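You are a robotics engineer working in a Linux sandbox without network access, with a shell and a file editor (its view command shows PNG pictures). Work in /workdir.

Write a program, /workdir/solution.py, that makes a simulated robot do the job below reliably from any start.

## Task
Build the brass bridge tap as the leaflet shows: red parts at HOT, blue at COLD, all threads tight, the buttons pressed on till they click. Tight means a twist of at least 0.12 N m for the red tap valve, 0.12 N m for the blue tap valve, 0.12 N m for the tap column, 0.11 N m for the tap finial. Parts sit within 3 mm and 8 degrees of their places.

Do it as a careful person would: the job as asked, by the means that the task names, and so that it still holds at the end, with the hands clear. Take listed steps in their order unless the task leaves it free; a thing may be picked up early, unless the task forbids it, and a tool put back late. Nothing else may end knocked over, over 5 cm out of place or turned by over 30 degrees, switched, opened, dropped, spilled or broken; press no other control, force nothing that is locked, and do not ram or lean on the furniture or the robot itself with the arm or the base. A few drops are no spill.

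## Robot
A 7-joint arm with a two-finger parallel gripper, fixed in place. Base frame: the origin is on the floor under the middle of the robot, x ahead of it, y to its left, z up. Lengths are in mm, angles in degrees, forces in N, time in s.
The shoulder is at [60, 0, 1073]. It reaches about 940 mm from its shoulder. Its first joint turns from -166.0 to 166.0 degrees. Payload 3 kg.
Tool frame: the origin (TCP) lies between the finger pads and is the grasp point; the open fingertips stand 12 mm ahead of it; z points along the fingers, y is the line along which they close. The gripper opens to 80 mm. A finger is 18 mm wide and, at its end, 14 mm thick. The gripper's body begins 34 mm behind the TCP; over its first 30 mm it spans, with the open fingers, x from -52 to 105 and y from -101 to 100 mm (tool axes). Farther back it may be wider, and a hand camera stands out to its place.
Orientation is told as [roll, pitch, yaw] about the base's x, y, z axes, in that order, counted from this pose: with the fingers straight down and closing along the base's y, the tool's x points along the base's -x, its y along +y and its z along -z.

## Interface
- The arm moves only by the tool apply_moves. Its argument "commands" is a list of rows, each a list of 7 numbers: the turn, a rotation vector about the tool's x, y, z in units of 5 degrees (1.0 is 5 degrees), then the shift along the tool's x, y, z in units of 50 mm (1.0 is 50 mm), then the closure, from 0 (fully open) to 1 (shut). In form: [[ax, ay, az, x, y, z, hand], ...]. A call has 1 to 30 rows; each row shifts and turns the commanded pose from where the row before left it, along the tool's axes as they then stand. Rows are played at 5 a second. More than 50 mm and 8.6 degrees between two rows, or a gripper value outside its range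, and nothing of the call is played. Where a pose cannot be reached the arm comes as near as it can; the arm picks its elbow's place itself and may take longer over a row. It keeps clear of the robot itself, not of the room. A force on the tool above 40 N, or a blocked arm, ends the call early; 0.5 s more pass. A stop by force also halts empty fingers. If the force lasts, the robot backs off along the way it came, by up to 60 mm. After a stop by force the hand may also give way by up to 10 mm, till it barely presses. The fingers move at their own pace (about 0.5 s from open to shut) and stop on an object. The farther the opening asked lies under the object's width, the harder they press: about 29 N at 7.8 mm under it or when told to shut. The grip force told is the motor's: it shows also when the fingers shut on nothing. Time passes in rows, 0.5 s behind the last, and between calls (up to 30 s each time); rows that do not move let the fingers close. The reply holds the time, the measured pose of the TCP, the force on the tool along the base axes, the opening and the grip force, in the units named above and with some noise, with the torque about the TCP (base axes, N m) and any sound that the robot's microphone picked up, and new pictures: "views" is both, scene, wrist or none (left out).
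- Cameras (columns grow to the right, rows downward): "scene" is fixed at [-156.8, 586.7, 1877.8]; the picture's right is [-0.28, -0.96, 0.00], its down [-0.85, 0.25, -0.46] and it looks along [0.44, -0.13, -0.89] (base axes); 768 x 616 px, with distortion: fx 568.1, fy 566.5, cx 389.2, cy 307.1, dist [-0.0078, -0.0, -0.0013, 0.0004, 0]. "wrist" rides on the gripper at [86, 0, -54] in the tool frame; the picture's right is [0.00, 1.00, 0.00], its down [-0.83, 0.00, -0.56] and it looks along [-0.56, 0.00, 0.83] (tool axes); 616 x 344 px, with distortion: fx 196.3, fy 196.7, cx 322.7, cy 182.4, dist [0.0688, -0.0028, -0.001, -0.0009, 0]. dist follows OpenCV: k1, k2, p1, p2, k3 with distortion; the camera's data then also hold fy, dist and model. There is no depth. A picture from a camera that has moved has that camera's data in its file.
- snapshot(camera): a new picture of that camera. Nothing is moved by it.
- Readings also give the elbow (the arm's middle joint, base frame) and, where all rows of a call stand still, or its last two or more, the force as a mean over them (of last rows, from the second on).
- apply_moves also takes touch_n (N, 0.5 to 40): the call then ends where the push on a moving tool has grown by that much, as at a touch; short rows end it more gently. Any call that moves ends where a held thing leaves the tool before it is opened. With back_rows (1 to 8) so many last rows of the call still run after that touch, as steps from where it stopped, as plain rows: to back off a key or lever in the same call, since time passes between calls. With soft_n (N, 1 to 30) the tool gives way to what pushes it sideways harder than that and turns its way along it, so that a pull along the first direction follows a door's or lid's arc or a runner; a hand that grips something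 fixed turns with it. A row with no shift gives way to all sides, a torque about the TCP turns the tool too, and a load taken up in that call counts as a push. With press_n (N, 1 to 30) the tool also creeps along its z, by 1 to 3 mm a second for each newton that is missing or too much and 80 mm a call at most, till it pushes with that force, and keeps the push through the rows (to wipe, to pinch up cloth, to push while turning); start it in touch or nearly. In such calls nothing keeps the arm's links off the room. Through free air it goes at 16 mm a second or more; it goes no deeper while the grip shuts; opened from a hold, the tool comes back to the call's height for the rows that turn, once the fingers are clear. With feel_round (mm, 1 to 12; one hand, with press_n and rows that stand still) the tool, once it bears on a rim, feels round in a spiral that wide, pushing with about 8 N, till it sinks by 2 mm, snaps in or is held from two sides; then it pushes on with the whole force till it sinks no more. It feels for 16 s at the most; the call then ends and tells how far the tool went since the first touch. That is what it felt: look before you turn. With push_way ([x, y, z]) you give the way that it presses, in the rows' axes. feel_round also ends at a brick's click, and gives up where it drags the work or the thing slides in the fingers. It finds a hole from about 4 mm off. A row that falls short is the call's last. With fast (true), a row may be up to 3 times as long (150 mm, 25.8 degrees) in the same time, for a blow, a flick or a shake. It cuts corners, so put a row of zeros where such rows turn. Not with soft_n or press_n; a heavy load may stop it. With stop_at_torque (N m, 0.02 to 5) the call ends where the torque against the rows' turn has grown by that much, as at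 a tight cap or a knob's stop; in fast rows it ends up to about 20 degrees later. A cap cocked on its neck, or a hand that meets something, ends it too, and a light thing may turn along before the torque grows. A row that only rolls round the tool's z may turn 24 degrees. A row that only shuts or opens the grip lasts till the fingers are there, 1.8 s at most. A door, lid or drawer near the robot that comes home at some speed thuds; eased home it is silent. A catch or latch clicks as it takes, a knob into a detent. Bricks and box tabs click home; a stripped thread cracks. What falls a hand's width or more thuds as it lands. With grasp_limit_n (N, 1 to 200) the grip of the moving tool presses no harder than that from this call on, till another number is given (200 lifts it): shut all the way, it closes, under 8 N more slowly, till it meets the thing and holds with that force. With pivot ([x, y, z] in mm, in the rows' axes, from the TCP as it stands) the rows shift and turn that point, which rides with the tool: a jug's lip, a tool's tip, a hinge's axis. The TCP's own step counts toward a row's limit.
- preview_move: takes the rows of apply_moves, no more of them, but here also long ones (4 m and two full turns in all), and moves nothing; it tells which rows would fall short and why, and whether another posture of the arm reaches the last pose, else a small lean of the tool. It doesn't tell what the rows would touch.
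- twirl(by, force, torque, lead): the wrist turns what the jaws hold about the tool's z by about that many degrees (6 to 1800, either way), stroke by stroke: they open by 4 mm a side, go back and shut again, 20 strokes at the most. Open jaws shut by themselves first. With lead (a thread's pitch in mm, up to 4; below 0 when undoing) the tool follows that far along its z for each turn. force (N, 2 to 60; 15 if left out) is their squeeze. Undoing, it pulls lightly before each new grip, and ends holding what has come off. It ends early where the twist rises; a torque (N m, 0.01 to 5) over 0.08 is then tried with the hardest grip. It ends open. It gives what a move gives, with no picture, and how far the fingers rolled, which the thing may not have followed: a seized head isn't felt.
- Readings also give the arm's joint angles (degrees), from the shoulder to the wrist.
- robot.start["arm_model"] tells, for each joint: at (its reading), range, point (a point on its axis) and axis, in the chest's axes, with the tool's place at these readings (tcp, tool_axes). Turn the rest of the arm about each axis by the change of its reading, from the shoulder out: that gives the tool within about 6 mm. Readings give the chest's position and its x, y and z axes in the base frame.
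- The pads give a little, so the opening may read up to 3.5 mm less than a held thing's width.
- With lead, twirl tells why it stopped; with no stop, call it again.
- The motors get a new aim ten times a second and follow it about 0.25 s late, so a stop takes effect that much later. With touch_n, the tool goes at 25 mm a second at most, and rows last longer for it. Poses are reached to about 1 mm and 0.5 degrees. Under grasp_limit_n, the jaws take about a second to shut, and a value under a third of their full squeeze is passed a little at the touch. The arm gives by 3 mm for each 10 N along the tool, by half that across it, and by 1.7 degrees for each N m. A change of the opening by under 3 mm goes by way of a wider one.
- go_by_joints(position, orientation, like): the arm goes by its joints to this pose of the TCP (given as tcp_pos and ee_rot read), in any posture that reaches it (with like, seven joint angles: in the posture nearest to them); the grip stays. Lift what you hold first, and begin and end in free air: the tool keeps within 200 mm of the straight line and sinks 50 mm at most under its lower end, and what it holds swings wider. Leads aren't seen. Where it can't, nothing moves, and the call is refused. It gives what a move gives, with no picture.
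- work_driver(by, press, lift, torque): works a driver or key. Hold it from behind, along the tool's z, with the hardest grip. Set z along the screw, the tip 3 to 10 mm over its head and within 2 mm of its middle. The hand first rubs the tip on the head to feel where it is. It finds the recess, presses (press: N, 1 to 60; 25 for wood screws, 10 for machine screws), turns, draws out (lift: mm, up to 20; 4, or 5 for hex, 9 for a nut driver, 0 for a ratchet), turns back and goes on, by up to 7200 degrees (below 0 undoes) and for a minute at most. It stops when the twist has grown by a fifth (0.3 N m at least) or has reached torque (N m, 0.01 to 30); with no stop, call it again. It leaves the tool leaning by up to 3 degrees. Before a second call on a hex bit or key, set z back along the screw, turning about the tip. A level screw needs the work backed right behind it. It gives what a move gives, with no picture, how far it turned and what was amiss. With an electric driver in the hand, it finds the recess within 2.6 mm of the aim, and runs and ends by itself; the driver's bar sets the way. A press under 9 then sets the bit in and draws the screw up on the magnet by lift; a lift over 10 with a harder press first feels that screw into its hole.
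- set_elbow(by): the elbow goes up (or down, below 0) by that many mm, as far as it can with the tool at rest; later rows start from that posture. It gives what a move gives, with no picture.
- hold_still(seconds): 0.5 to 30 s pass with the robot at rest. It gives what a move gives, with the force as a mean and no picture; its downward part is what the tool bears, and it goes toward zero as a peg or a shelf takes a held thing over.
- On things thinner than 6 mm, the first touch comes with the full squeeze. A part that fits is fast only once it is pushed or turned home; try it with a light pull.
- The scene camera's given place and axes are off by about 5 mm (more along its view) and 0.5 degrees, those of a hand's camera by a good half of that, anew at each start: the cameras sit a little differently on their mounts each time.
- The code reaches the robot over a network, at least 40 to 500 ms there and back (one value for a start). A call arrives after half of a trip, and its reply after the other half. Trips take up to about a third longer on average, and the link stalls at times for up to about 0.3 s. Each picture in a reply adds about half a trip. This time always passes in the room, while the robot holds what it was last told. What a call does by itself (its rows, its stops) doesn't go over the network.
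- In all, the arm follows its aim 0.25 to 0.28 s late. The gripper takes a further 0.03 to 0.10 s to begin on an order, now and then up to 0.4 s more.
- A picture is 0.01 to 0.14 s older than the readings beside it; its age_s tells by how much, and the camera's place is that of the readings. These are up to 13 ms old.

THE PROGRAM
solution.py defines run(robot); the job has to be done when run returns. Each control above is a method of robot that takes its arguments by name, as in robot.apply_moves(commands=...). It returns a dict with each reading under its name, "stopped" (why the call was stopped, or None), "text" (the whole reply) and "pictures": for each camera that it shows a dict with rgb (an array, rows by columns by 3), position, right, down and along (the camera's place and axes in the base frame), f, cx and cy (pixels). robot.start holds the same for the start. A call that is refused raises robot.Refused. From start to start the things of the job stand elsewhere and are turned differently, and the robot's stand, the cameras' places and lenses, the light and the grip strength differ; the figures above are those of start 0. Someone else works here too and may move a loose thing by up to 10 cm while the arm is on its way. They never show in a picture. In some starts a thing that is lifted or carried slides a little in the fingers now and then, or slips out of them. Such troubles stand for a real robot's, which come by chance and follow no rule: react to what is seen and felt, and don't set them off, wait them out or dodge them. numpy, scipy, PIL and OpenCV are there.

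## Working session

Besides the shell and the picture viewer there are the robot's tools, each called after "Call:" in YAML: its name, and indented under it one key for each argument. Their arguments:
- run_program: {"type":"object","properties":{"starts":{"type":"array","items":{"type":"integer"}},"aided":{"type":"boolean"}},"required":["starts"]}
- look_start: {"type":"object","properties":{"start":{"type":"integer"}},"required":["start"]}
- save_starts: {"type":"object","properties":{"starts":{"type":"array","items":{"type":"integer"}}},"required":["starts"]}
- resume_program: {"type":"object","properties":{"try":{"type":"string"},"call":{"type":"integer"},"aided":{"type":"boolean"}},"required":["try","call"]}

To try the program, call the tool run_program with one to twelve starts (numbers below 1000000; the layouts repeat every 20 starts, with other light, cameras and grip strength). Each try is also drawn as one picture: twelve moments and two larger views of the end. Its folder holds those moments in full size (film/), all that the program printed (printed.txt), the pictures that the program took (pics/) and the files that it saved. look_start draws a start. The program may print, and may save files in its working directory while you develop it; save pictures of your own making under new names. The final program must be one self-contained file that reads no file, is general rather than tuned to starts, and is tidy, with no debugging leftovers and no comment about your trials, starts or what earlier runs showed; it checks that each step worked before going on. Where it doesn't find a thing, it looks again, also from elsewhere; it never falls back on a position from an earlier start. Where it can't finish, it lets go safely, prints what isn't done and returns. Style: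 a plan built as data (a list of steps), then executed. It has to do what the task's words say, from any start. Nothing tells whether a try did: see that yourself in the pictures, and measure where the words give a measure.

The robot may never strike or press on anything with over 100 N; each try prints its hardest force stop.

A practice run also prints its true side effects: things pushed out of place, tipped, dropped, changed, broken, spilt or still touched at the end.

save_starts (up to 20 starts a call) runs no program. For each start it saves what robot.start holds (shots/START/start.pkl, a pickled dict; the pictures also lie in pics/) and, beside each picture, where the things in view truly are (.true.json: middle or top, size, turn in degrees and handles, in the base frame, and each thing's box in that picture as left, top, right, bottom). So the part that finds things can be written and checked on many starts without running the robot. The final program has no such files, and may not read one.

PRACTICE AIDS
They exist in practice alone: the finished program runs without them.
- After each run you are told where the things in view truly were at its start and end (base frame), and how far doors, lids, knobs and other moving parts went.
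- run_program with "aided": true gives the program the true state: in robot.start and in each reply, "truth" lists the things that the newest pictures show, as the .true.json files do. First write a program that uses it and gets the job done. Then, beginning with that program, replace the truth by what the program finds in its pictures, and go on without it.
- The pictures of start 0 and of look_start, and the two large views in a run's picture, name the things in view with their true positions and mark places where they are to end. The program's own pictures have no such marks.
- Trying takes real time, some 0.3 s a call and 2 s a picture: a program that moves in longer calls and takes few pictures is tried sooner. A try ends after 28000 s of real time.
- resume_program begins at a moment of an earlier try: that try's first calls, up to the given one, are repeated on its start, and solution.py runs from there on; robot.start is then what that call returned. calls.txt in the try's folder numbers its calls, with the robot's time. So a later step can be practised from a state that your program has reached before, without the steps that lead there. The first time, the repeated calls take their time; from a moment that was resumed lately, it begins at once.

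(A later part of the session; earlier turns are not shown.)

```bash
cd /workdir && cat src/d_vision* src/e_fit*
```

```text
# ---------------------------------------------------------------- pictures

def finger_pieces(opening):
    """Convex point sets that enclose the two fingers, in the tool's frame."""
    gap = opening / 2
    tip = [(x, gap + y, z) for x in (-10, 10) for y in (-0.5, 15) for z in (-9, 13)]
    link = [(x, gap + y, z) for x in (-12, 12)
            for y, z in ((2, -8), (17, -8), (2, -22), (29, -30), (2, -48), (29, -48))]
    return [np.array(piece) * (1, side, 1) for piece in (tip, link) for side in (-1, 1)]


@dataclass
class Camera:
    """The correction of a camera's given place, and the table wood's colour as it sees it."""
    mount: Pose = field(default_factory=Pose)
    wood: np.ndarray = None


class View:
    """A picture with its camera, and per pixel the evidence for and against each material."""

    def __init__(self, picture, camera, tool=None, opening=None):
        self.rgb = np.ascontiguousarray(picture["rgb"])
        self.size = vec(self.rgb.shape[1], self.rgb.shape[0])
        self.matrix = np.array([[picture["f"], 0, picture["cx"]],
                                [0, picture.get("fy", picture["f"]), picture["cy"]], [0, 0, 1]])
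        self.distortion = np.array(picture.get("dist", np.zeros(5)), float)
        axes = np.column_stack([picture["right"], picture["down"], picture["along"]])
        self.given = Pose(picture["position"], Rotation.from_matrix(axes).as_matrix())
        self.camera, self.tool, self.opening = camera, tool, opening

    @property
    def pose(self):
        return self.given @ self.camera.mount

    @property
    def eye(self):
        return self.given.to_world(self.camera.mount.p)

    def project(self, points):
        """Pixels in the picture as taken; points behind the camera land outside it."""
        local = self.pose.to_local(points)
        x, y = np.moveaxis(np.clip(local[..., :2] / np.maximum(local[..., 2:], 1e-3), -2.2, 2.2), -1, 0)
        k1, k2, p1, p2, k3 = self.distortion
        r2 = x * x + y * y
        gain = 1 + r2 * (k1 + r2 * (k2 + r2 * k3))
        bent = np.stack([x * gain + 2 * p1 * x * y + p2 * (r2 + 2 * x * x),
                         y * gain + 2 * p2 * x * y + p1 * (r2 + 2 * y * y)], axis=-1)
        return np.where(local[..., 2:] > 1, bent * np.diag(self.matrix)[:2] + self.matrix[:2, 2], -1e3)

    def project_flat(self, points):
        """Pixels in the undistorted maps."""
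        lens = (self.pose.R @ self.matrix.T).astype(np.float32)
        rays = (points - self.eye.astype(np.float32)) @ lens
        return rays[..., :2] / np.maximum(rays[..., 2:], np.float32(1))

    def cells(self, points):
        """Flat indices into the maps; all that is out of view lands on their empty border."""
        pixels = self.project_flat(points) + np.float32(0.5)
        height, width = self.rgb.shape[:2]
        return (np.clip(pixels[..., 1], 0, height - 1).astype(np.int32) * width
                + np.clip(pixels[..., 0], 0, width - 1).astype(np.int32))

    def undistort(self, image):
        return cv2.undistort(image, self.matrix, self.distortion)

    def colours(self):
        """Per pixel the logarithms of brightness, of red to green and of green to blue."""
        logs = np.log(cv2.GaussianBlur(self.undistort(self.rgb.astype(np.float32)), (0, 0), 0.6) + 4)
        return np.dstack([logs.mean(2), logs[..., 0] - logs[..., 1], logs[..., 1] - logs[..., 2]])

    def silhouette(self, pieces, pose, margin=0.0):
        """Mask of convex pieces at a pose, widened by a margin in mm."""
        mask = np.zeros(self.rgb.shape[:2], np.uint8)
        seen_from = self.pose.inverse() @ pose
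        for piece in pieces:
            local = seen_from.to_world(piece)
            local = local[local[:, 2] > 8]
            if len(local):
                pixels = np.clip(local @ self.matrix[:2].T / local[:, 2:], -4000, 4000)
                outline = cv2.convexHull(np.round(pixels).astype(np.int32))
                cv2.fillConvexPoly(mask, outline, 1)
                rim = round(margin * self.matrix[0, 0] / local[:, 2].mean())
                if rim:
                    cv2.polylines(mask, [outline], True, 1, 2 * rim)
        return mask > 0

    @cached_property
    def open(self):
        """Where the maps show the room rather than the fingers or nothing."""
        shown = self.undistort(np.full(self.rgb.shape[:2], 255, np.uint8)) == 255
        shown[[0, -1]] = shown[:, [0, -1]] = False
        if self.tool is not None:
            shown &= ~self.silhouette(finger_pieces(self.opening), self.tool)
        return shown

    @cached_property
    def evidence(self):
        """One map a material, from -100 to 100, judged against the wood round each pixel."""
        colours = self.colours()
        offset = colours - (wood_colour([self]) if self.camera.wood is None else self.camera.wood)
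        offset = offset.astype(np.float32)
        coarse = offset[::4, ::4]
        woody = self.open[::4, ::4] * (np.abs(coarse) < (0.75, 0.07, 0.1)).all(2).astype(np.float32)
        local = (cv2.GaussianBlur(coarse * woody[..., None], (0, 0), 9)
                 / (cv2.GaussianBlur(woody, (0, 0), 9)[..., None] + 0.03))
        light, red, yellow = cv2.split(offset - cv2.resize(local, offset.shape[1::-1]))
        redness = ramp(red - 0.5 * np.maximum(yellow, 0), 0.27, 0.08)
        blueness = ramp(-yellow, 0.43, 0.08)
        grey = np.minimum.reduce([ramp(-yellow, 0.11, 0.06), ramp(-red, 0.04, 0.05), -blueness])
        golden = ramp(yellow + 0.1 * np.clip(light, -0.8, 0.4), 0.075, 0.055)
        gleam = np.minimum(ramp(light, 0.2, 0.1), 0)
        maps = np.empty((7, *light.shape), np.float32)
        maps[BRASS] = np.minimum(np.maximum(golden, np.minimum(gleam, ramp(yellow, -0.2, 0.05))), -redness)
        maps[WHITE] = np.minimum(grey, ramp(light, -0.5, 0.2))
        maps[BLACK] = np.minimum(np.maximum(grey, ramp(-light, 1.1, 0.3) * (red < 0.05)), ramp(-light, 0.3, 0.2))
        maps[RED], maps[BLUE] = redness, blueness
        maps[WALNUT] = np.minimum.reduce([ramp(-light, 0.38, 0.15), ramp(red - 0.4 * yellow, 0.085, 0.04),
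                                          -golden])
        maps[WOOD] = np.minimum.reduce([ramp(light, -0.7, 0.2), -grey, -golden, -maps[WALNUT], -redness,
                                        -blueness])
        return (maps * np.where(maps > 0, 100, 60) * self.open).astype(np.int8)

    def explain(self, thing, margin=2.0):
        """Wipes a known thing from the evidence, so that it counts neither for nor against others."""
        covered = self.silhouette(thing.shape.pieces, thing.pose, margin)
        self.evidence[:, covered] = 0
        self.open[covered] = False

    def forget(self):
        """Undoes every explain."""
        self.__dict__.pop("evidence", None)
        self.__dict__.pop("open", None)

    def shows(self, points):
        return self.open.ravel()[self.cells(points)]


def wood_colour(views):
    """The commonest colour among the bright, yellowish pixels."""
    pixels = np.vstack([view.colours()[::3, ::3][view.open[::3, ::3]] for view in views])
    pixels = pixels[pixels[:, 2] > np.percentile(pixels[:, 2], 55)]
    return np.median(pixels[pixels[:, 0] > np.percentile(pixels[:, 0], 35)], axis=0)


class Grid:
    """A square of level cells round a point; rows run along y and columns along x."""

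    def __init__(self, middle, reach, cell):
        self.cell = cell
        self.count = int(2 * reach / cell) + 1
        self.origin = np.asarray(middle[:2], float) - reach

    def place(self, row, column):
        return self.origin + np.stack([column, row], axis=-1) * self.cell

    def index(self, points):
        cells = np.clip((points[..., :2] - self.origin) / self.cell + 0.5, 0, self.count - 1).astype(np.int32)
        return cells[..., 1], cells[..., 0]

    def mosaic(self, views, z, maps, fewest=1.0):
        """The views' mean of some maps over the level z, and how many views show each cell."""
        total, seen = 0, 0
        for view in views:
            frame = np.column_stack([vec(self.cell, 0, 0), vec(0, self.cell, 0), vec(*self.origin, z) - view.eye])
            homography = view.matrix @ view.pose.R.T @ frame
            layers = [cv2.warpPerspective(layer.astype(np.float32), homography, (self.count, self.count),
                                          flags=cv2.INTER_LINEAR | cv2.WARP_INVERSE_MAP)
                      for layer in (view.open, *maps(view))]
            steps = np.arange(self.count, dtype=np.float32)
            ahead = homography[2, 0] * steps + homography[2, 1] * steps[:, None] + homography[2, 2] > 1
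            shown = ahead & (layers[0] > 0.99)
            total, seen = total + np.array(layers[1:]) * shown, seen + shown.astype(np.float32)
        return total / np.maximum(seen, fewest), seen
# ---------------------------------------------------------------- fitting shapes to pictures

SLIDE = np.eye(6)[:, :2]
SLIDE_AND_SPIN = np.eye(6)[:, [0, 1, 5]]
RISE = np.eye(6)[:, [2]]
RISE_AND_SPIN = np.eye(6)[:, [2, 5]]
UPRIGHT = np.eye(6)[:, [0, 1, 2, 5]]
FREE = np.eye(6)


@dataclass
class Edges:
    """Contour points of a thing in a view, and how many pixels off the picture's edges lie."""
    points: np.ndarray
    normals: np.ndarray
    scale: np.ndarray
    offset: np.ndarray
    strength: np.ndarray
    share_in_view: float

    @property
    def matching(self):
        return self.strength * np.exp(-self.offset ** 2)


def contrast_of(slope):
    """The strength of a change of colour, in which hue counts for more than brightness."""
    grey = slope.mean(-1, keepdims=True)
    return np.sqrt(grey[..., 0] ** 2 + 6 * ((slope - grey) ** 2).sum(-1))


def edge_shares(thing, view, poses):
    """For many poses near a thing's own, the share of its contours that would lie on edges."""
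    points, normals, _, _ = thing.shape.contours(thing.pose.to_local(view.eye), 600)
    seen = view.shows(thing.pose.to_world(points))
    points, normals = points[seen], normals[seen]
    across = unit(view.project_flat(thing.pose.to_world(points + normals))
                  - view.project_flat(thing.pose.to_world(points)))
    picture = np.sqrt(cv2.GaussianBlur(view.undistort(view.rgb.astype(np.float32)), (0, 0), 1.0))
    cells = view.cells(np.array([pose.to_world(points) for pose in poses], np.float32))
    slope = sum(cv2.Sobel(picture, cv2.CV_32F, *order).reshape(-1, 3)[cells] / 8 * across[:, [axis]]
                for axis, order in enumerate(((1, 0), (0, 1))))
    return np.minimum(contrast_of(slope) / 0.35, 1).sum(1) / max(len(points), 1)


def measure_edges(thing, view, reach, others=()):
    shape, pose = thing.shape, thing.pose
    points, normals, materials, outline = shape.contours(pose.to_local(view.eye),
                                                         int(np.clip(shape.radius * 9, 200, 700)))
    points, normals = pose.to_world(points), normals @ pose.R.T
    pixels = view.project(points)
    keep = view.shows(points) & np.all((pixels > reach + 3) & (pixels < view.size - reach - 4), axis=1)
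    for other in others:
        if other is not thing:
            keep[keep] = ~other.hides(points[keep] + normals[keep] * 0.5, view.eye)
    if not keep.any():
        return None
    points, normals, pixels = points[keep], normals[keep], pixels[keep]
    outward = view.project(points + normals) - pixels
    across, scale = unit(outward)[:, None], np.linalg.norm(outward, axis=1)
    steps = np.arange(-reach - 1, reach + 1.01, 0.5)
    line = pixels[:, None] + steps[:, None] * across
    profile = sum(np.sqrt(cv2.remap(view.rgb, (line + side * across[..., ::-1] * (1, -1)).astype(np.float32),
                                    None, cv2.INTER_LINEAR), dtype=np.float32) for side in (-1, 0, 1)) / 3
    contrast = contrast_of(profile[:, 2:] - profile[:, :-2])
    steps = steps[1:-1]
    inner, outer = (view.evidence.ravel()[
        view.cells(points[:, None] + normals[:, None] * ((steps + side) / scale[:, None])[..., None])
        + materials[keep, None] * view.open.size].astype(float) for side in (-2, 2))
    fitting = np.exp(outline[keep, None] * (inner - outer) / 160)
    best = np.clip((contrast * fitting * np.exp(-0.5 * (steps / reach) ** 2)).argmax(1), 1, len(steps) - 2)
    before, peak, after = (contrast[np.arange(len(best)), best + k] for k in (-1, 0, 1))
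    offset = steps[best] + 0.5 * np.clip(0.5 * (before - after) / np.minimum(before - 2 * peak + after, -1e-6), -1, 1)
    strength = np.clip(peak / 0.8, 0, 1) ** 2 * (peak >= before) * (peak >= after)
    return Edges(points, normals, scale, offset, strength, keep.mean())


def fit_edges(things, views, freedoms, reaches=(3, 2, 2, 1.5, 1.5), others=(), camera=None):
    """Moves the things as one, in the ways given, till their contours lie on the pictures' edges.

    With a camera, its mount is corrected along with them. Tells the share of contours that match.
    """
    count = freedoms.shape[1]
    match = 0.0
    for reach in reaches:
        centre = things[0].centre
        rows, offsets, strengths = [], [], []
        for thing, view in itertools.product(things, views):
            edges = measure_edges(thing, view, reach, [*things, *others])
            if edges is None:
                continue
            levers = np.radians(np.cross(edges.points - centre, edges.normals))
            row = np.hstack([edges.normals, levers]) @ freedoms
            if camera is not None:
                levers = np.radians(np.cross(edges.points - view.eye, edges.normals))
                row = np.hstack([row, -edges.normals @ view.pose.R, -levers @ view.pose.R])
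            rows.append(row * edges.scale[:, None])
            offsets.append(edges.offset)
            strengths.append(edges.strength)
        if not rows:
            return 0.0
        rows, offsets, strengths = np.vstack(rows), np.concatenate(offsets), np.concatenate(strengths)
        match = np.mean(strengths * np.exp(-offsets ** 2))
        weighted = rows.T * strengths / (1 + (3 * offsets / reach) ** 2)
        step = np.linalg.solve(weighted @ rows + 0.05 * np.eye(rows.shape[1]), weighted @ offsets)
        motion = freedoms @ step[:count]
        for thing in things:
            thing.pose = thing.pose.turned(turns(motion[3:]), centre).moved(motion[:3])
        if camera is not None:
            camera.mount = camera.mount @ Pose(step[-6:-3], turns(step[-3:]))
    return match


class Witnesses:
    """The views that show a place best, for scoring what may stand there."""

    def __init__(self, views, place, most=5, spread=9.0):
        ring = place + spread * vec((0, 0, 0), (1, 0, 0), (-1, 0, 0), (0, 1, 0), (0, -1, 0))
        weights = np.array([view.shows(ring).mean() / np.linalg.norm(view.eye - place) for view in views])
        order = [i for i in np.argsort(-weights)[:most] if weights[i] > 0]
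        self.views = [views[i] for i in order]
        self.weights = weights[order] / max(weights[order].sum(), 1e-9)
        self.place = place

    def areas(self, shape, positions, rotations):
        """For each pose, the area in mm2 that agrees less that which does not, and all in view."""
        points, materials, shown = shape.patches
        rotations = np.asarray(rotations, np.float32)
        placed = points @ rotations.transpose(0, 2, 1) + np.asarray(positions, np.float32)[:, None]
        net, whole = np.zeros(len(placed)), np.zeros(len(placed))
        for view, weight in zip(self.views, self.weights):
            area = shown[np.argmax((view.eye - self.place) @ rotations @ SIGHT_LINES.T, axis=1)]
            cells = view.cells(placed)
            net += weight / 100 * dot(area, view.evidence.ravel()[cells + materials * view.open.size])
            whole += weight * dot(area, view.open.ravel()[cells])
        return net, whole

    def area(self, thing):
        return self.areas(thing.shape, [thing.pose.p], [thing.pose.R])[0][0]

    def agreement(self, thing, others=()):
        """From -1 to 1, how well a thing has the colours that it should where others do not hide it."""
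        points, materials, shown = thing.shape.patches
        points = thing.pose.to_world(points)
        net, whole = 0.0, 0.0
        for view, weight in zip(self.views, self.weights):
            area = weight * shown[np.argmax((view.eye - self.place) @ thing.pose.R @ SIGHT_LINES.T)]
            for other in others:
                area[other.hides(points + 1.5 * unit(view.eye - points), view.eye)] = 0
            cells = view.cells(points)
            net += area @ view.evidence.ravel()[cells + materials * view.open.size] / 100
            whole += area @ view.open.ravel()[cells]
        return net / max(whole, 40.0)

    def clarity(self, thing, others):
        """The share of a thing's contours that show as edges, mainly in the second best view."""
        edges = [measure_edges(thing, view, 1.5, others) for view in self.views]
        shares = sorted([0, 0] + [found.matching.mean() * found.share_in_view for found in edges if found])
        return (shares[-1] + 2 * shares[-2]) / 3

    def on_wood(self):
        """The share of a ring round the place that shows wood or brass, as the table does."""
        ring = self.place + np.insert(circle(24) * 25, 2, 0, axis=1)
        return sum(weight * np.mean(view.evidence[[WOOD, WALNUT, BRASS]].reshape(3, -1)[:, view.cells(ring)].max(0) > 0)
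                   for view, weight in zip(self.views, self.weights))

    def climb(self, shape, pose, floor, spread=1.0, rounds=7, freedoms=FREE):
        """Improves a pose by trying ever closer ones round it; gives its score and the pose."""
        sizes = np.where(freedoms[3:].any(0), min(14, 260 / shape.radius), 3.5) * spread
        noise = np.random.default_rng(0).standard_normal((rounds, 24, len(sizes))) * sizes @ freedoms.T
        centre, R = pose.to_world(shape.centre), pose.R
        for number, draws in enumerate(noise):
            steps = np.vstack([np.zeros(6), draws, -draws]) * 0.78 ** number
            rotations = turns(steps[:, 3:]) @ R
            positions = centre + steps[:, :3] - rotations @ shape.centre
            sunk = floor - positions[:, 2] - (rotations[:, 2] @ shape.patches[0].T).min(1)
            scores = self.areas(shape, positions, rotations)[0] - 15 * np.maximum(sunk - 1, 0)
            step = steps[np.argsort(-scores)[:6]].mean(0)
            centre, R = centre + step[:3], turns(step[3:]) @ R
        pose = Pose(centre - R @ shape.centre, R)
        return self.areas(shape, [pose.p], [R])[0][0], pose

    def rate(self, kind, options, others=(), by_colour=True):
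        """Fits each (pose, freedoms) to the edges; gives the things and their merits."""
        things = [Thing(kind, pose) for pose, _ in options]
        matches = np.array([fit_edges([thing], self.views, freedoms, (2.5, 2, 1.5, 1.5), others)
                            for thing, (_, freedoms) in zip(things, options)])
        areas = np.array([self.area(thing) for thing in things])
        return things, by_colour * areas / max(areas.max(), 100) + 1.5 * matches


def attitudes(kind):
    """Rotations that cover the ways in which a part can stand, lean or lie."""
    if kind is SPOUT:
        tips = [turn(vec(0, 1, 0), 7)] + [turn(vec(1, 0, 0), roll) for roll in (-100, -75, 75, 100)]
        return np.array([rot_z(yaw) @ tip for tip in tips for yaw in range(0, 360, 8)])
    if kind.shape.radius > 30 and not kind.flips:
        tilts, step = (0, 88, 102), 10
    else:
        tilts, step = ((0, 30, 55, 90) if kind.flips else (0, 35, 70, 100, 130, 180)), 30
    spins = range(0, 90, 18) if kind is HANDLE else (0,)
    return np.array([turn(level(way), tilt) @ rot_z(spin) for tilt in tilts for spin in spins
                     for way in (range(0, 360, step) if tilt % 180 else (0,))])


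def guesses(kind, witnesses, floor, count):
    """The best few clearly different poses of a part at the witnesses' place, with their scores."""
    rotations = attitudes(kind)
    positions = witnesses.place - rotations[:, :, 2] * kind.anchor
    clearance = positions[:, 2] + (rotations[:, 2] @ kind.shape.patches[0].T).min(1) - floor
    options = [positions + UP * (support - clearance)[:, None] for support in (0, 12, 22)]
    positions, rotations = np.vstack(options), np.tile(rotations, (3, 1, 1))
    scores = witnesses.areas(kind.shape, positions, rotations)[0]
    chosen = []
    for i in np.argsort(-scores):
        pose = Pose(positions[i], rotations[i])
        differ = (pose.angle_to if kind is SPOUT else lambda other: angle_between(pose.axis, other.axis))
        if all(differ(other) > 50 for _, other in chosen):
            chosen.append((scores[i], pose))
            if len(chosen) == count:
                break
    return chosen


def find_on_post(kind, poses, views, others, spin_matters):
    """Fits a part from the first and the likeliest of some poses on a post; gives a score and its pose."""
    witnesses = Witnesses(views, poses[0].at(kind.anchor), spread=15)
    if not witnesses.views:
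        return 0.0, None
    scores = witnesses.areas(kind.shape, [pose.p for pose in poses], [pose.R for pose in poses])[0]
    freedoms = RISE_AND_SPIN if spin_matters else RISE
    options = [(poses[i], freedoms) for i in [0, *np.argsort(-scores)[:7]]]
    options.append((witnesses.climb(kind.shape, options[1][0], -np.inf)[1], FREE))
    things, merits = witnesses.rate(kind, options, others)
    merits[0] += 0.05
    merits[-1] -= 0.25 if len(views) > 1 and things[-1].pose.tilt > 8 else np.inf
    best = things[merits.argmax()]
    match = fit_edges([best], views, freedoms, (1.5,), others)
    return match + witnesses.agreement(best, others), best.pose


def shows_in_bore(place, views, body):
    """Whether something that is not brass lies at a place down in one of the body's bores."""
    disc = place + np.insert(np.vstack([circle(16) * radius for radius in (2.5, 5.5, 7.5)]), 2, 0, axis=1)
    brass = []
    for view in views:
        seen = view.shows(disc) & ~body.hides(disc, view.eye)
        brass.extend(view.evidence[BRASS].ravel()[view.cells(disc[seen])])
    return len(brass) > 8 and np.mean(brass) < 25


def match_pattern(grid, layers, patterns, reach, yaws):
    """Best level placement of a pattern: one function of its own x and y for each layer."""
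    steps = np.arange(-round(reach / grid.cell), round(reach / grid.cell) + 1) * grid.cell
    east, north = np.meshgrid(steps, steps)
    best = (-np.inf, None, None)
    for yaw in yaws:
        c, s = level(yaw)[:2]
        kernels = [pattern(c * east + s * north, c * north - s * east).astype(np.float32) for pattern in patterns]
        scores = sum(cv2.filter2D(layer, -1, kernel, borderType=cv2.BORDER_CONSTANT)
                     for layer, kernel in zip(layers, kernels)) / sum(np.abs(k).sum() for k in kernels)
        cell = np.unravel_index(scores.argmax(), scores.shape)
        if scores[cell] > best[0]:
            best = (scores[cell], grid.place(*cell), yaw)
    return best


def outside(x, y, length, width):
    """How far points lie outside a rectangle; negative inside."""
    return np.maximum(np.abs(x) - length / 2, np.abs(y) - width / 2)


def spot_body(views, grid, floor):
    """A dark plate ringed by pale wood; the score and the pose, save for a half turn."""
    layers, _ = grid.mosaic(views, floor + BASE_SIZE[2], lambda view: view.evidence[[WALNUT]] / 100)
    plate = lambda x, y: (outside(x, y, *BASE_SIZE[:2]) < 0) - 1.0 * (np.abs(outside(x, y, *BASE_SIZE[:2]) - 22) < 14)
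    walnut = np.where(layers[0] == 0, 0.15, (layers[0] + 0.6) / 1.6).astype(np.float32)
    score, place, yaw = match_pattern(grid, [walnut], [plate], 190, range(0, 180, 5))
    return score, Pose((*place, floor), rot_z(yaw))


def face_labels(pose, views):
    """The body's pose or its half turn, whichever has the red and the blue label in their places."""
    patch = np.array(list(itertools.product(range(-24, 25, 4), range(-8, 9, 4), [0])))

    def labels(candidate):
        return sum(np.maximum(view.evidence[colour].ravel()[view.cells(candidate.to_world(patch + place))], 0).sum()
                   for colour, place in LABEL_PLACES.items() for view in views)
    return max(pose, pose @ Pose(R=rot_z(180)), key=labels)


def spot_leaflet(views, grid, floor, robot_place):
    """Its lower edge is a strip of paper with wood in front of it and beside it."""
    layers, _ = grid.mosaic(views, floor + 3, lambda view: view.evidence[[WHITE, WOOD]] / 100)
    paper = lambda x, y: 1.5 * (outside(x, y - 15, LEAFLET_WIDTH, 30) < 0)
    wood = lambda x, y: (1.0 * (outside(x, y + 12, LEAFLET_WIDTH, 24) < 0)
                         + 4.0 * (outside(np.abs(x) - LEAFLET_WIDTH / 2 - 22, y, 40, 16) < 0) - paper(x, y))
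    away = round(heading(vec(*grid.place(grid.count / 2, grid.count / 2), 0) - robot_place)) - 90
    score, place, yaw = match_pattern(grid, layers, [paper, wood], 260, range(away - 60, away + 61, 3))
    return score, Pose((*place, floor), rot_z(yaw))


def spot_board(views, grid, floor, size):
    """A board's top is lighter than the shadow along its foot."""
    def rims(view):
        light = view.colours()[..., 0]
        return [np.clip(light - cv2.GaussianBlur(light, (0, 0), 4), -0.1, 0.05) * 10]
    layers, _ = grid.mosaic(views, floor + size[2] - 2, rims)
    band = lambda x, y: (1.0 * (np.abs(outside(x, y, *size[:2]) + 5) < 3)
                         - (np.abs(outside(x, y, *size[:2]) - 2) < 3))
    score, place, yaw = match_pattern(grid, layers, [band], np.hypot(*size[:2]) / 2 + 8, np.arange(0, 180, 2.5))
    return score, Pose((*place, floor), rot_z(yaw))


def spot_colours(views, grid, floor):
    """(colour, place) for each small patch over the table on whose colour the views agree."""
    colours, heights = [BRASS, WHITE, BLACK, RED, BLUE], (6, 14, 24, 34, 46)
    shares = lambda view: np.maximum(view.evidence[colours], 0) / 100
    volume = np.array([grid.mosaic(views, floor + height, shares, 2.0)[0] for height in heights])
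    blurred = lambda mm: ndimage.gaussian_filter(volume, (0, 0, mm / grid.cell, mm / grid.cell))
    volume = blurred(4) - blurred(24) * np.where(np.equal(colours, BRASS), 0, 2.0)[:, None, None]
    seeds = []
    for colour, layers in zip(colours, volume.swapaxes(0, 1)):
        best = layers.max(0)
        peaks = (best == ndimage.maximum_filter(best, int(22 / grid.cell))) & (best > 0.2)
        for row, column in np.argwhere(peaks & (best > 0.45 * (colour == BRASS))):
            z = floor + heights[layers[:, row, column].argmax()]
            seeds.append((colour, vec(*grid.place(row, column), z)))
    return seeds
```

```bash
cd /workdir && cat src/f_world* src/g_arm*
```

```text
# ---------------------------------------------------------------- what is on the table

class World:
    """The tap as far as it is built, the scenery round it, and the parts that lie loose."""

    def __init__(self, body):
        self.body = body
        self.tap = [body]
        self.scenery = []
        self.loose = []
        self.bare_spots = np.empty((0, 3))
        self.usual_match = 0.0

    @property
    def floor(self):
        return self.body.pose.p[2]

    @property
    def things(self):
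        return self.tap + self.scenery + self.loose

    def one(self, kind):
        return next(thing for thing in self.things if thing.kind is kind)

    def move_tap(self, pose):
        before = self.body.pose.inverse()
        for thing in self.tap[1:]:
            thing.pose = pose @ (before @ thing.pose)
        self.body.pose = pose

    def support(self, points, inset=0.0):
        """Heights of the level surfaces under points, not counting a rim of this width."""
        sizes = {BODY: BASE_SIZE, BOARD: BOARD_SIZE, BLOCK: BLOCK_SIZE}
        heights = np.zeros(np.shape(points)[:-1])
        for thing in [self.body, *self.scenery]:
            if thing.kind in sizes:
                length, width, height = sizes[thing.kind]
                x, y, _ = thing.pose.to_local(points).T
                heights = np.maximum(heights, height * (outside(x, y, length, width) < -inset))
        return self.floor + heights

    def standing_spout(self, pose):
        """A spout's pose with its hub set on what is under it, and the ways in which it can then move."""
        pose = Pose((*pose.p[:2], self.support(pose.p) + 1.8), rot_z(pose.yaw) @ turn(vec(0, 1, 0), pose.tilt))
        hinge = pose.R[:, 1]
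        nodding = np.r_[np.radians(np.cross(hinge, pose.R @ SPOUT.shape.centre)), hinge]
        return pose, np.column_stack([SLIDE_AND_SPIN, nodding])

    def can_rest(self, thing):
        """Whether a part can stay as it is: on something, in nothing, and with its middle borne."""
        points = thing.surface[::2]
        if (points[:, 2] - self.support(points, 2.5)).min() < -2.5:
            return False
        touching = points[:, 2] < self.support(points, -1.5) + 1.8
        for other in self.things:
            if other.kind not in (BOARD, BLOCK) and other.near(thing.centre, thing.shape.radius):
                touching |= cKDTree(other.surface).query(points, distance_upper_bound=3)[0] < 3
        ways = circle(12).T
        return touching.any() and ((points[touching] - thing.centre)[:, :2] @ ways).max(0).min() > -1.5

    def missing(self):
        """The kinds of which some part is neither fitted nor known to lie somewhere."""
        return [kind for kind in PARTS if sum(thing.kind is kind for thing in self.things) < kind.count]

    def explain(self, views, things):
        for view in views:
            view.forget()
            for thing in things:
                view.explain(thing, 7 if thing.kind is LEAFLET else 2.5)

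    def find_scenery(self, views, robot_place):
        self.explain(views, self.tap)
        pose = spot_leaflet(views, Grid(self.body.pose.p, 520, 4.0), self.floor, robot_place)[1]
        self.scenery = [Thing(LEAFLET, pose)]
        fit_edges(self.scenery, views, SLIDE_AND_SPIN, (6, 4, 3, 2), self.tap)
        self.explain(views, self.tap + self.scenery)
        for kind, size in ((BOARD, BOARD_SIZE), (BLOCK, BLOCK_SIZE)):
            board = Thing(kind, spot_board(views, Grid(self.body.pose.p, 650, 3.0), self.floor, size)[1])
            fit_edges([board], views, SLIDE_AND_SPIN, (4, 3, 2), self.things)
            self.scenery.append(board)

    def find_peg(self, views):
        """The peg is at one of two corners of its board: under the spout, or else where it shows."""
        pegs = [Thing(PEG, self.one(BOARD).pose @ Pose(PEG_PLACE * (side, side, 1))) for side in (-1, 1)]

        def likelihood(peg):
            covered = any(part.kind is SPOUT and np.linalg.norm(part.pose.p - peg.pose.p) < 15 for part in self.loose)
            return 1.0 if covered else fit_edges([peg], Witnesses(views, peg.centre).views, SLIDE, (2, 1.5, 1.5))
        self.scenery.append(max(pegs, key=likelihood))

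    def find_bare_spots(self, views):
        """Places that show plain wood, well within the spread of the things and off the block's holes."""
        grid = Grid(self.body.pose.p, 650, 5.0)
        layers, _ = grid.mosaic(views, self.floor, lambda view: view.evidence[[WOOD]] / 100)
        rows, columns = np.nonzero(ndimage.minimum_filter(layers[0], 3)[::3, ::3] > 0.2)
        spots = np.insert(grid.place(3 * rows, 3 * columns), 2, self.floor, axis=1)
        certain = [thing for thing in self.things if thing.kind not in (SEAT, SEAL)]
        sides = ConvexHull(np.vstack([thing.pose.to_world(thing.shape.hull)[:, :2] for thing in certain])).equations
        x, y, _ = self.one(BLOCK).pose.to_local(spots).T
        off_holes = (np.abs(x) < 12) | (outside(x, y, *BLOCK_SIZE[:2]) > 0)
        spots = spots[off_holes & ((spots[:, :2] @ sides[:, :2].T + sides[:, 2]).max(1) < -30)]
        self.bare_spots = np.column_stack([spots[:, :2], self.support(spots)])

    def find_parts(self, views, place, reach):
        """Replaces what is believed of the loose parts round a place by what the views show."""
        def in_review(point):
            return np.linalg.norm((point - place)[:2]) < reach and sum(view.shows(point) for view in views) > 1
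        doubted = [thing for thing in self.loose if in_review(thing.centre)]
        self.loose = [thing for thing in self.loose if thing not in doubted]
        self.explain(views, self.things)
        candidates = [(thing, Witnesses(views, thing.centre)) for thing in doubted]
        wanted = [kind for kind in PARTS if sum(thing.kind is kind for thing in self.tap) < kind.count]
        for colour, seed in spot_colours(views, Grid(place, reach + 90, 3.0), self.floor):
            witnesses = Witnesses(views, seed)
            if np.linalg.norm((seed - place)[:2]) < reach + 80 and witnesses.on_wood() > 0.5:
                candidates += [(Thing(kind, witnesses.climb(kind.shape, pose, self.floor)[1]), witnesses)
                               for kind in wanted if colour in kind.colours
                               for score, pose in guesses(kind, witnesses, self.floor, 2) if score > 0]
        while candidates:
            scores = [witnesses.area(thing) for thing, witnesses in candidates]
            if max(scores) < 40:
                break
            thing, witnesses = candidates.pop(int(np.argmax(scores)))
            surplus = thing.kind not in self.missing()
            if witnesses.agreement(thing) > (0.5 if surplus else 0.2):
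                thing.clarity = self.settle(thing, views)
                if thing.clarity > (0.15 if surplus else 0.115):
                    self.loose.append(thing)
                    for view in views:
                        view.explain(thing, 2.5)

    def settle(self, thing, views):
        """Chooses among the ways in which a part may stand or lie there; tells how clearly it shows."""
        kind, floor = thing.kind, self.floor
        witnesses = Witnesses(views, thing.pose.at(kind.anchor))
        options = [(witnesses.climb(kind.shape, pose, floor, spread=0.8)[1], FREE)
                   for pose in [thing.pose] + [pose for _, pose in guesses(kind, witnesses, floor, 3)]]
        options.append((thing.pose, FREE))
        if kind is SPOUT:
            options += [self.standing_spout(pose) for pose, _ in options if pose.tilt < 30]
        else:
            freedoms = SLIDE_AND_SPIN if kind.period else SLIDE
            supports = set(self.support(thing.centre + 5 * vec((1, 1, 0), (1, -1, 0), (-1, 1, 0), (-1, -1, 0))))
            for support, flip in itertools.product(supports, (0,) if kind.flips or kind.topples else (0, 180)):
                R = rot_z(thing.pose.yaw) @ turn(vec(1, 0, 0), flip)
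                standing = Pose((*thing.centre[:2], support + kind.shape.high[2] * (flip > 0)), R)
                options.append((witnesses.climb(kind.shape, standing, floor, freedoms=freedoms)[1], freedoms))
        near = [other for other in self.things if other.near(thing.centre, 150)]
        choices, merits = witnesses.rate(kind, options, near)
        for i, (choice, (_, freedoms)) in enumerate(zip(choices, options)):
            if kind.flips and choice.pose.tilt > 90:
                choice.pose = choice.pose.turned(turn(choice.pose.R[:, 0], 180), choice.centre)
            if freedoms is not FREE:
                merits[i] += 0.12
            elif kind is not SPOUT and not self.can_rest(choice):
                merits[i] -= 0.4 if choice.pose.tilt < 65 else 0.15
        thing.pose = choices[merits.argmax()].pose
        return witnesses.clarity(thing, near)

    def tap_agreement(self, views):
        """How well the bridge's brass shows where it is believed to be, and its area in view."""
        pose = self.body.pose
        net, whole = Witnesses(views, self.body.centre, spread=80).areas(BRIDGE, [pose.p], [pose.R])
        return net[0] / max(whole[0], 1), whole[0]

    def track_tap(self, views, others=()):
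        """Fits the tap anew from where it was believed to be; tells whether it is there."""
        before = self.body.pose
        witnesses = Witnesses(views, self.body.centre, spread=80)
        for climb in (False, True):
            body = Thing(BODY, witnesses.climb(BRIDGE, before, -np.inf, 1.5, 9, SLIDE_AND_SPIN)[1] if climb else before)
            self.move_tap(body.pose)
            match = fit_edges([body], views, SLIDE_AND_SPIN, (4, 3, 3, 2, 2, 1.5, 1.5), [*self.tap[1:], *others])
            self.move_tap(body.pose)
            if match > 0.45 * self.usual_match and self.tap_agreement(views)[0] > 0.42:
                return True
        self.move_tap(before)
        return False
# ---------------------------------------------------------------- the arm

DOWNWARD = np.diag([-1.0, 1.0, -1.0])
OPEN_WIDE = 80.0
STRETCHED_ELBOW = 28.0
CAMERA_PLACE = vec(86, 0, -54)


def tool_axes(yaw, lean=0.0):
    """Fingers down, turned by yaw; a positive lean swings them away from the camera's side."""
    return rot_z(yaw) @ turn(vec(0, 1, 0), -lean) @ DOWNWARD


class Kinematics:
    """The arm's joints as robot.start describes them, for judging poses before going there."""

    def __init__(self, start):
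        model = start["arm_model"]
        chest = Pose(start["chest position"], np.array(start["chest axes"]).T)
        self.rest = np.array(model["at"], float)
        self.limits = np.array(model["range"], float)
        self.points = chest.to_world(model["point"])
        self.axes = unit(np.array(model["axis"]) @ chest.R.T)
        self.tool = chest @ Pose(model["tcp"], np.array(model["tool_axes"]).T)
        self.shoulder = self.points[0]

    def bearing(self, point):
        return heading(point - self.shoulder)

    def distance(self, point):
        return np.linalg.norm((point - self.shoulder)[..., :2], axis=-1)

    def facing(self, point, twist, outward=0.0, lean=0.0):
        """Tool axes over a point: twisted from the outward direction, and tipped to point outward."""
        bearing = self.bearing(point)
        return turn(np.cross(level(bearing), UP), outward) @ tool_axes(bearing + twist, lean)

    def leans_and_twists(self, poses):
        """Splits tool poses into leans (rotation vectors) and the wrist's twists from outward."""
        axes = np.array([pose.R for pose in poses])
        leans = unit(np.cross(-UP, axes[:, :, 2])) * np.radians(angle_between(axes[:, :, 2], -UP))[:, None]
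        yaws = heading(-Rotation.from_rotvec(-leans).apply(axes[:, :, 0]))
        return leans, wrap(yaws - self.bearing(np.array([pose.p for pose in poses])) - 45) + 45

    def between(self, a, b, shares):
        """Poses on the straight way from a to b, with the wrist kept off its end stop."""
        (lean_a, lean_b), (twist_a, twist_b) = self.leans_and_twists([a, b])
        shares = np.asarray(shares, float)[:, None]
        yaws = self.bearing(a.p) + twist_a + shares * (wrap(self.bearing(b.p) - self.bearing(a.p)) + twist_b - twist_a)
        axes = Rotation.from_rotvec(lean_a + (lean_b - lean_a) * shares).as_matrix() @ turns(yaws * UP) @ DOWNWARD
        return [Pose(p, R) for p, R in zip(a.p + (b.p - a.p) * shares, axes)]

    def span(self, a, b):
        """Length in mm and turn in degrees of the way from a to b."""
        poses = self.between(a, b, np.linspace(0, 1, 5))
        return np.linalg.norm(b.p - a.p), sum(p.angle_to(q) for p, q in zip(poses[:-1], poses[1:]))

    def forward(self, joints):
        R = np.tile(np.eye(3), (len(joints), 1, 1))
        shift = np.zeros((len(joints), 3))
        points, axes = [], []
        for point, axis, angles in zip(self.points, self.axes, (joints - self.rest).T):
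            points.append(R @ point + shift)
            axes.append(R @ axis)
            R = R @ Rotation.from_rotvec(angles[:, None] * axis, degrees=True).as_matrix()
            shift = points[-1] - R @ point
        return R @ self.tool.p + shift, R @ self.tool.R, np.stack(points, 1), np.stack(axes, 1)

    def solve(self, poses):
        """Spare travel in degrees of the tightest joint (elbow up), and the joints' places."""
        want_p, want_R = np.array([p.p for p in poses]), np.array([p.R for p in poses])
        joints = np.tile(vec(0, 15, 0, 95, 0, 70, 0), (len(poses), 1))
        joints[:, 0], joints[:, 6] = self.bearing(want_p), -self.leans_and_twists(poses)[1]
        moving = [0, 1, 3, 4, 5, 6]
        for _ in range(22):
            p, R, points, axes = self.forward(joints)
            twist = Rotation.from_matrix(want_R @ R.transpose(0, 2, 1)).as_rotvec()
            error = np.hstack([want_p - p, twist * 300])
            jacobian = np.dstack([np.cross(axes, p[:, None] - points), axes * 300])[:, moving]
            normal = jacobian @ jacobian.transpose(0, 2, 1) + 100 * np.eye(6)
            step = np.degrees(np.linalg.solve(normal, jacobian @ error[..., None]))[..., 0]
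            joints[:, moving] += step / np.maximum(np.abs(step).max(1, keepdims=True) / 20, 1)
            joints[:, 3] = np.maximum(joints[:, 3], STRETCHED_ELBOW)
        spare = np.minimum(joints - self.limits[:, 0], self.limits[:, 1] - joints)
        spare[:, 3] = np.minimum(spare[:, 3], joints[:, 3] - STRETCHED_ELBOW)
        spare[:, 5] = np.minimum(spare[:, 5], joints[:, 5])
        return np.where(np.linalg.norm(error, axis=1) < 2, spare.min(1), -1.0), points


class Setback(Exception):
    """Something did not work out, and is worth another try."""


class Impasse(Exception):
    """The job cannot be taken any further."""


class Arm:
    """Moves the tool along poses, and keeps the newest readings and the sounds heard."""

    def __init__(self, robot):
        self.robot = robot
        self.kinematics = Kinematics(robot.start)
        self.camera = Camera()
        self.heard = set()
        self._take(robot.start)
        self.width = OPEN_WIDE

    def _take(self, reply):
        self.reply = reply
        turned = Rotation.from_euler("xyz", reply["ee_rot"], degrees=True).as_matrix()
        self.pose = Pose(reply["tcp_pos"], turned @ DOWNWARD)
        self.opening = reply["gripper_width"]
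        self.stopped = reply["stopped"] or ""
        for line in reply["text"].splitlines():
            if line.startswith("heard:"):
                self.heard.update(line.replace(",", " ").split()[1:])

    def call(self, name, **arguments):
        try:
            self._take(getattr(self.robot, name)(**arguments))
        except self.robot.Refused as refusal:
            raise Setback(f"{name} was refused: {refusal}") from refusal

    def play(self, poses, rest=0, **options):
        """Sends one row a pose and then resting rows; tells whether all of them were played."""
        closure = float(np.clip(1 - self.width / OPEN_WIDE, 0, 1))
        rows = []
        for before, after in zip([self.pose, *poses], poses):
            step = before.inverse() @ after
            spin = Rotation.from_matrix(step.R).as_rotvec(degrees=True)
            rows.append(np.round([*spin / 5, *step.p / 50, closure], 6).tolist())
        rows += [[0.0] * 6 + [closure]] * rest
        for first in range(0, len(rows), 30):
            self.call("apply_moves", commands=rows[first:first + 30], **options)
            if self.stopped or "out of reach" in self.reply["text"]:
                return False
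        return True

    def go(self, *waypoints, pace=42.0, rest=0, **options):
        """Goes through the waypoints at pace mm a row at most, easing out of and into rest."""
        path = [self.pose, *waypoints]
        legs = [self.kinematics.span(a, b) for a, b in zip(path[:-1], path[1:])]
        marks = np.cumsum([0] + [max(length / pace, angle / 7.0, 1e-6) for length, angle in legs])
        eased = marks[-1] > 1.5
        strides = np.ones(int(np.ceil(marks[-1] + eased)))
        strides[[0, -1]] = 0.5
        stations = np.interp(np.cumsum(strides) / strides.sum() * marks[-1], marks, np.arange(len(path)))
        legs = np.minimum(stations.astype(int), len(waypoints) - 1)
        poses = [self.kinematics.between(path[leg], path[leg + 1], [station - leg])[0]
                 for leg, station in zip(legs, stations)]
        return self.play(poses, rest, **options)

    def settle(self, goal, within=0.55, tries=3):
        """Corrects what the joints' friction has left of a move."""
        for _ in range(tries):
            if np.linalg.norm((goal.p - self.pose.p) * (1, 1, 0.4)) < within and self.pose.angle_to(goal) < 0.5:
                return
            self.go(goal, pace=5, rest=1)

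    def grip(self, width, **options):
        self.width = width
        self.play([], rest=2, **options)

    def look(self):
        return View(self.robot.snapshot(camera="wrist")["pictures"]["wrist"], self.camera, self.pose, self.opening)

    def overview(self):
        return View(self.robot.snapshot(camera="scene")["pictures"]["scene"], Camera())
```

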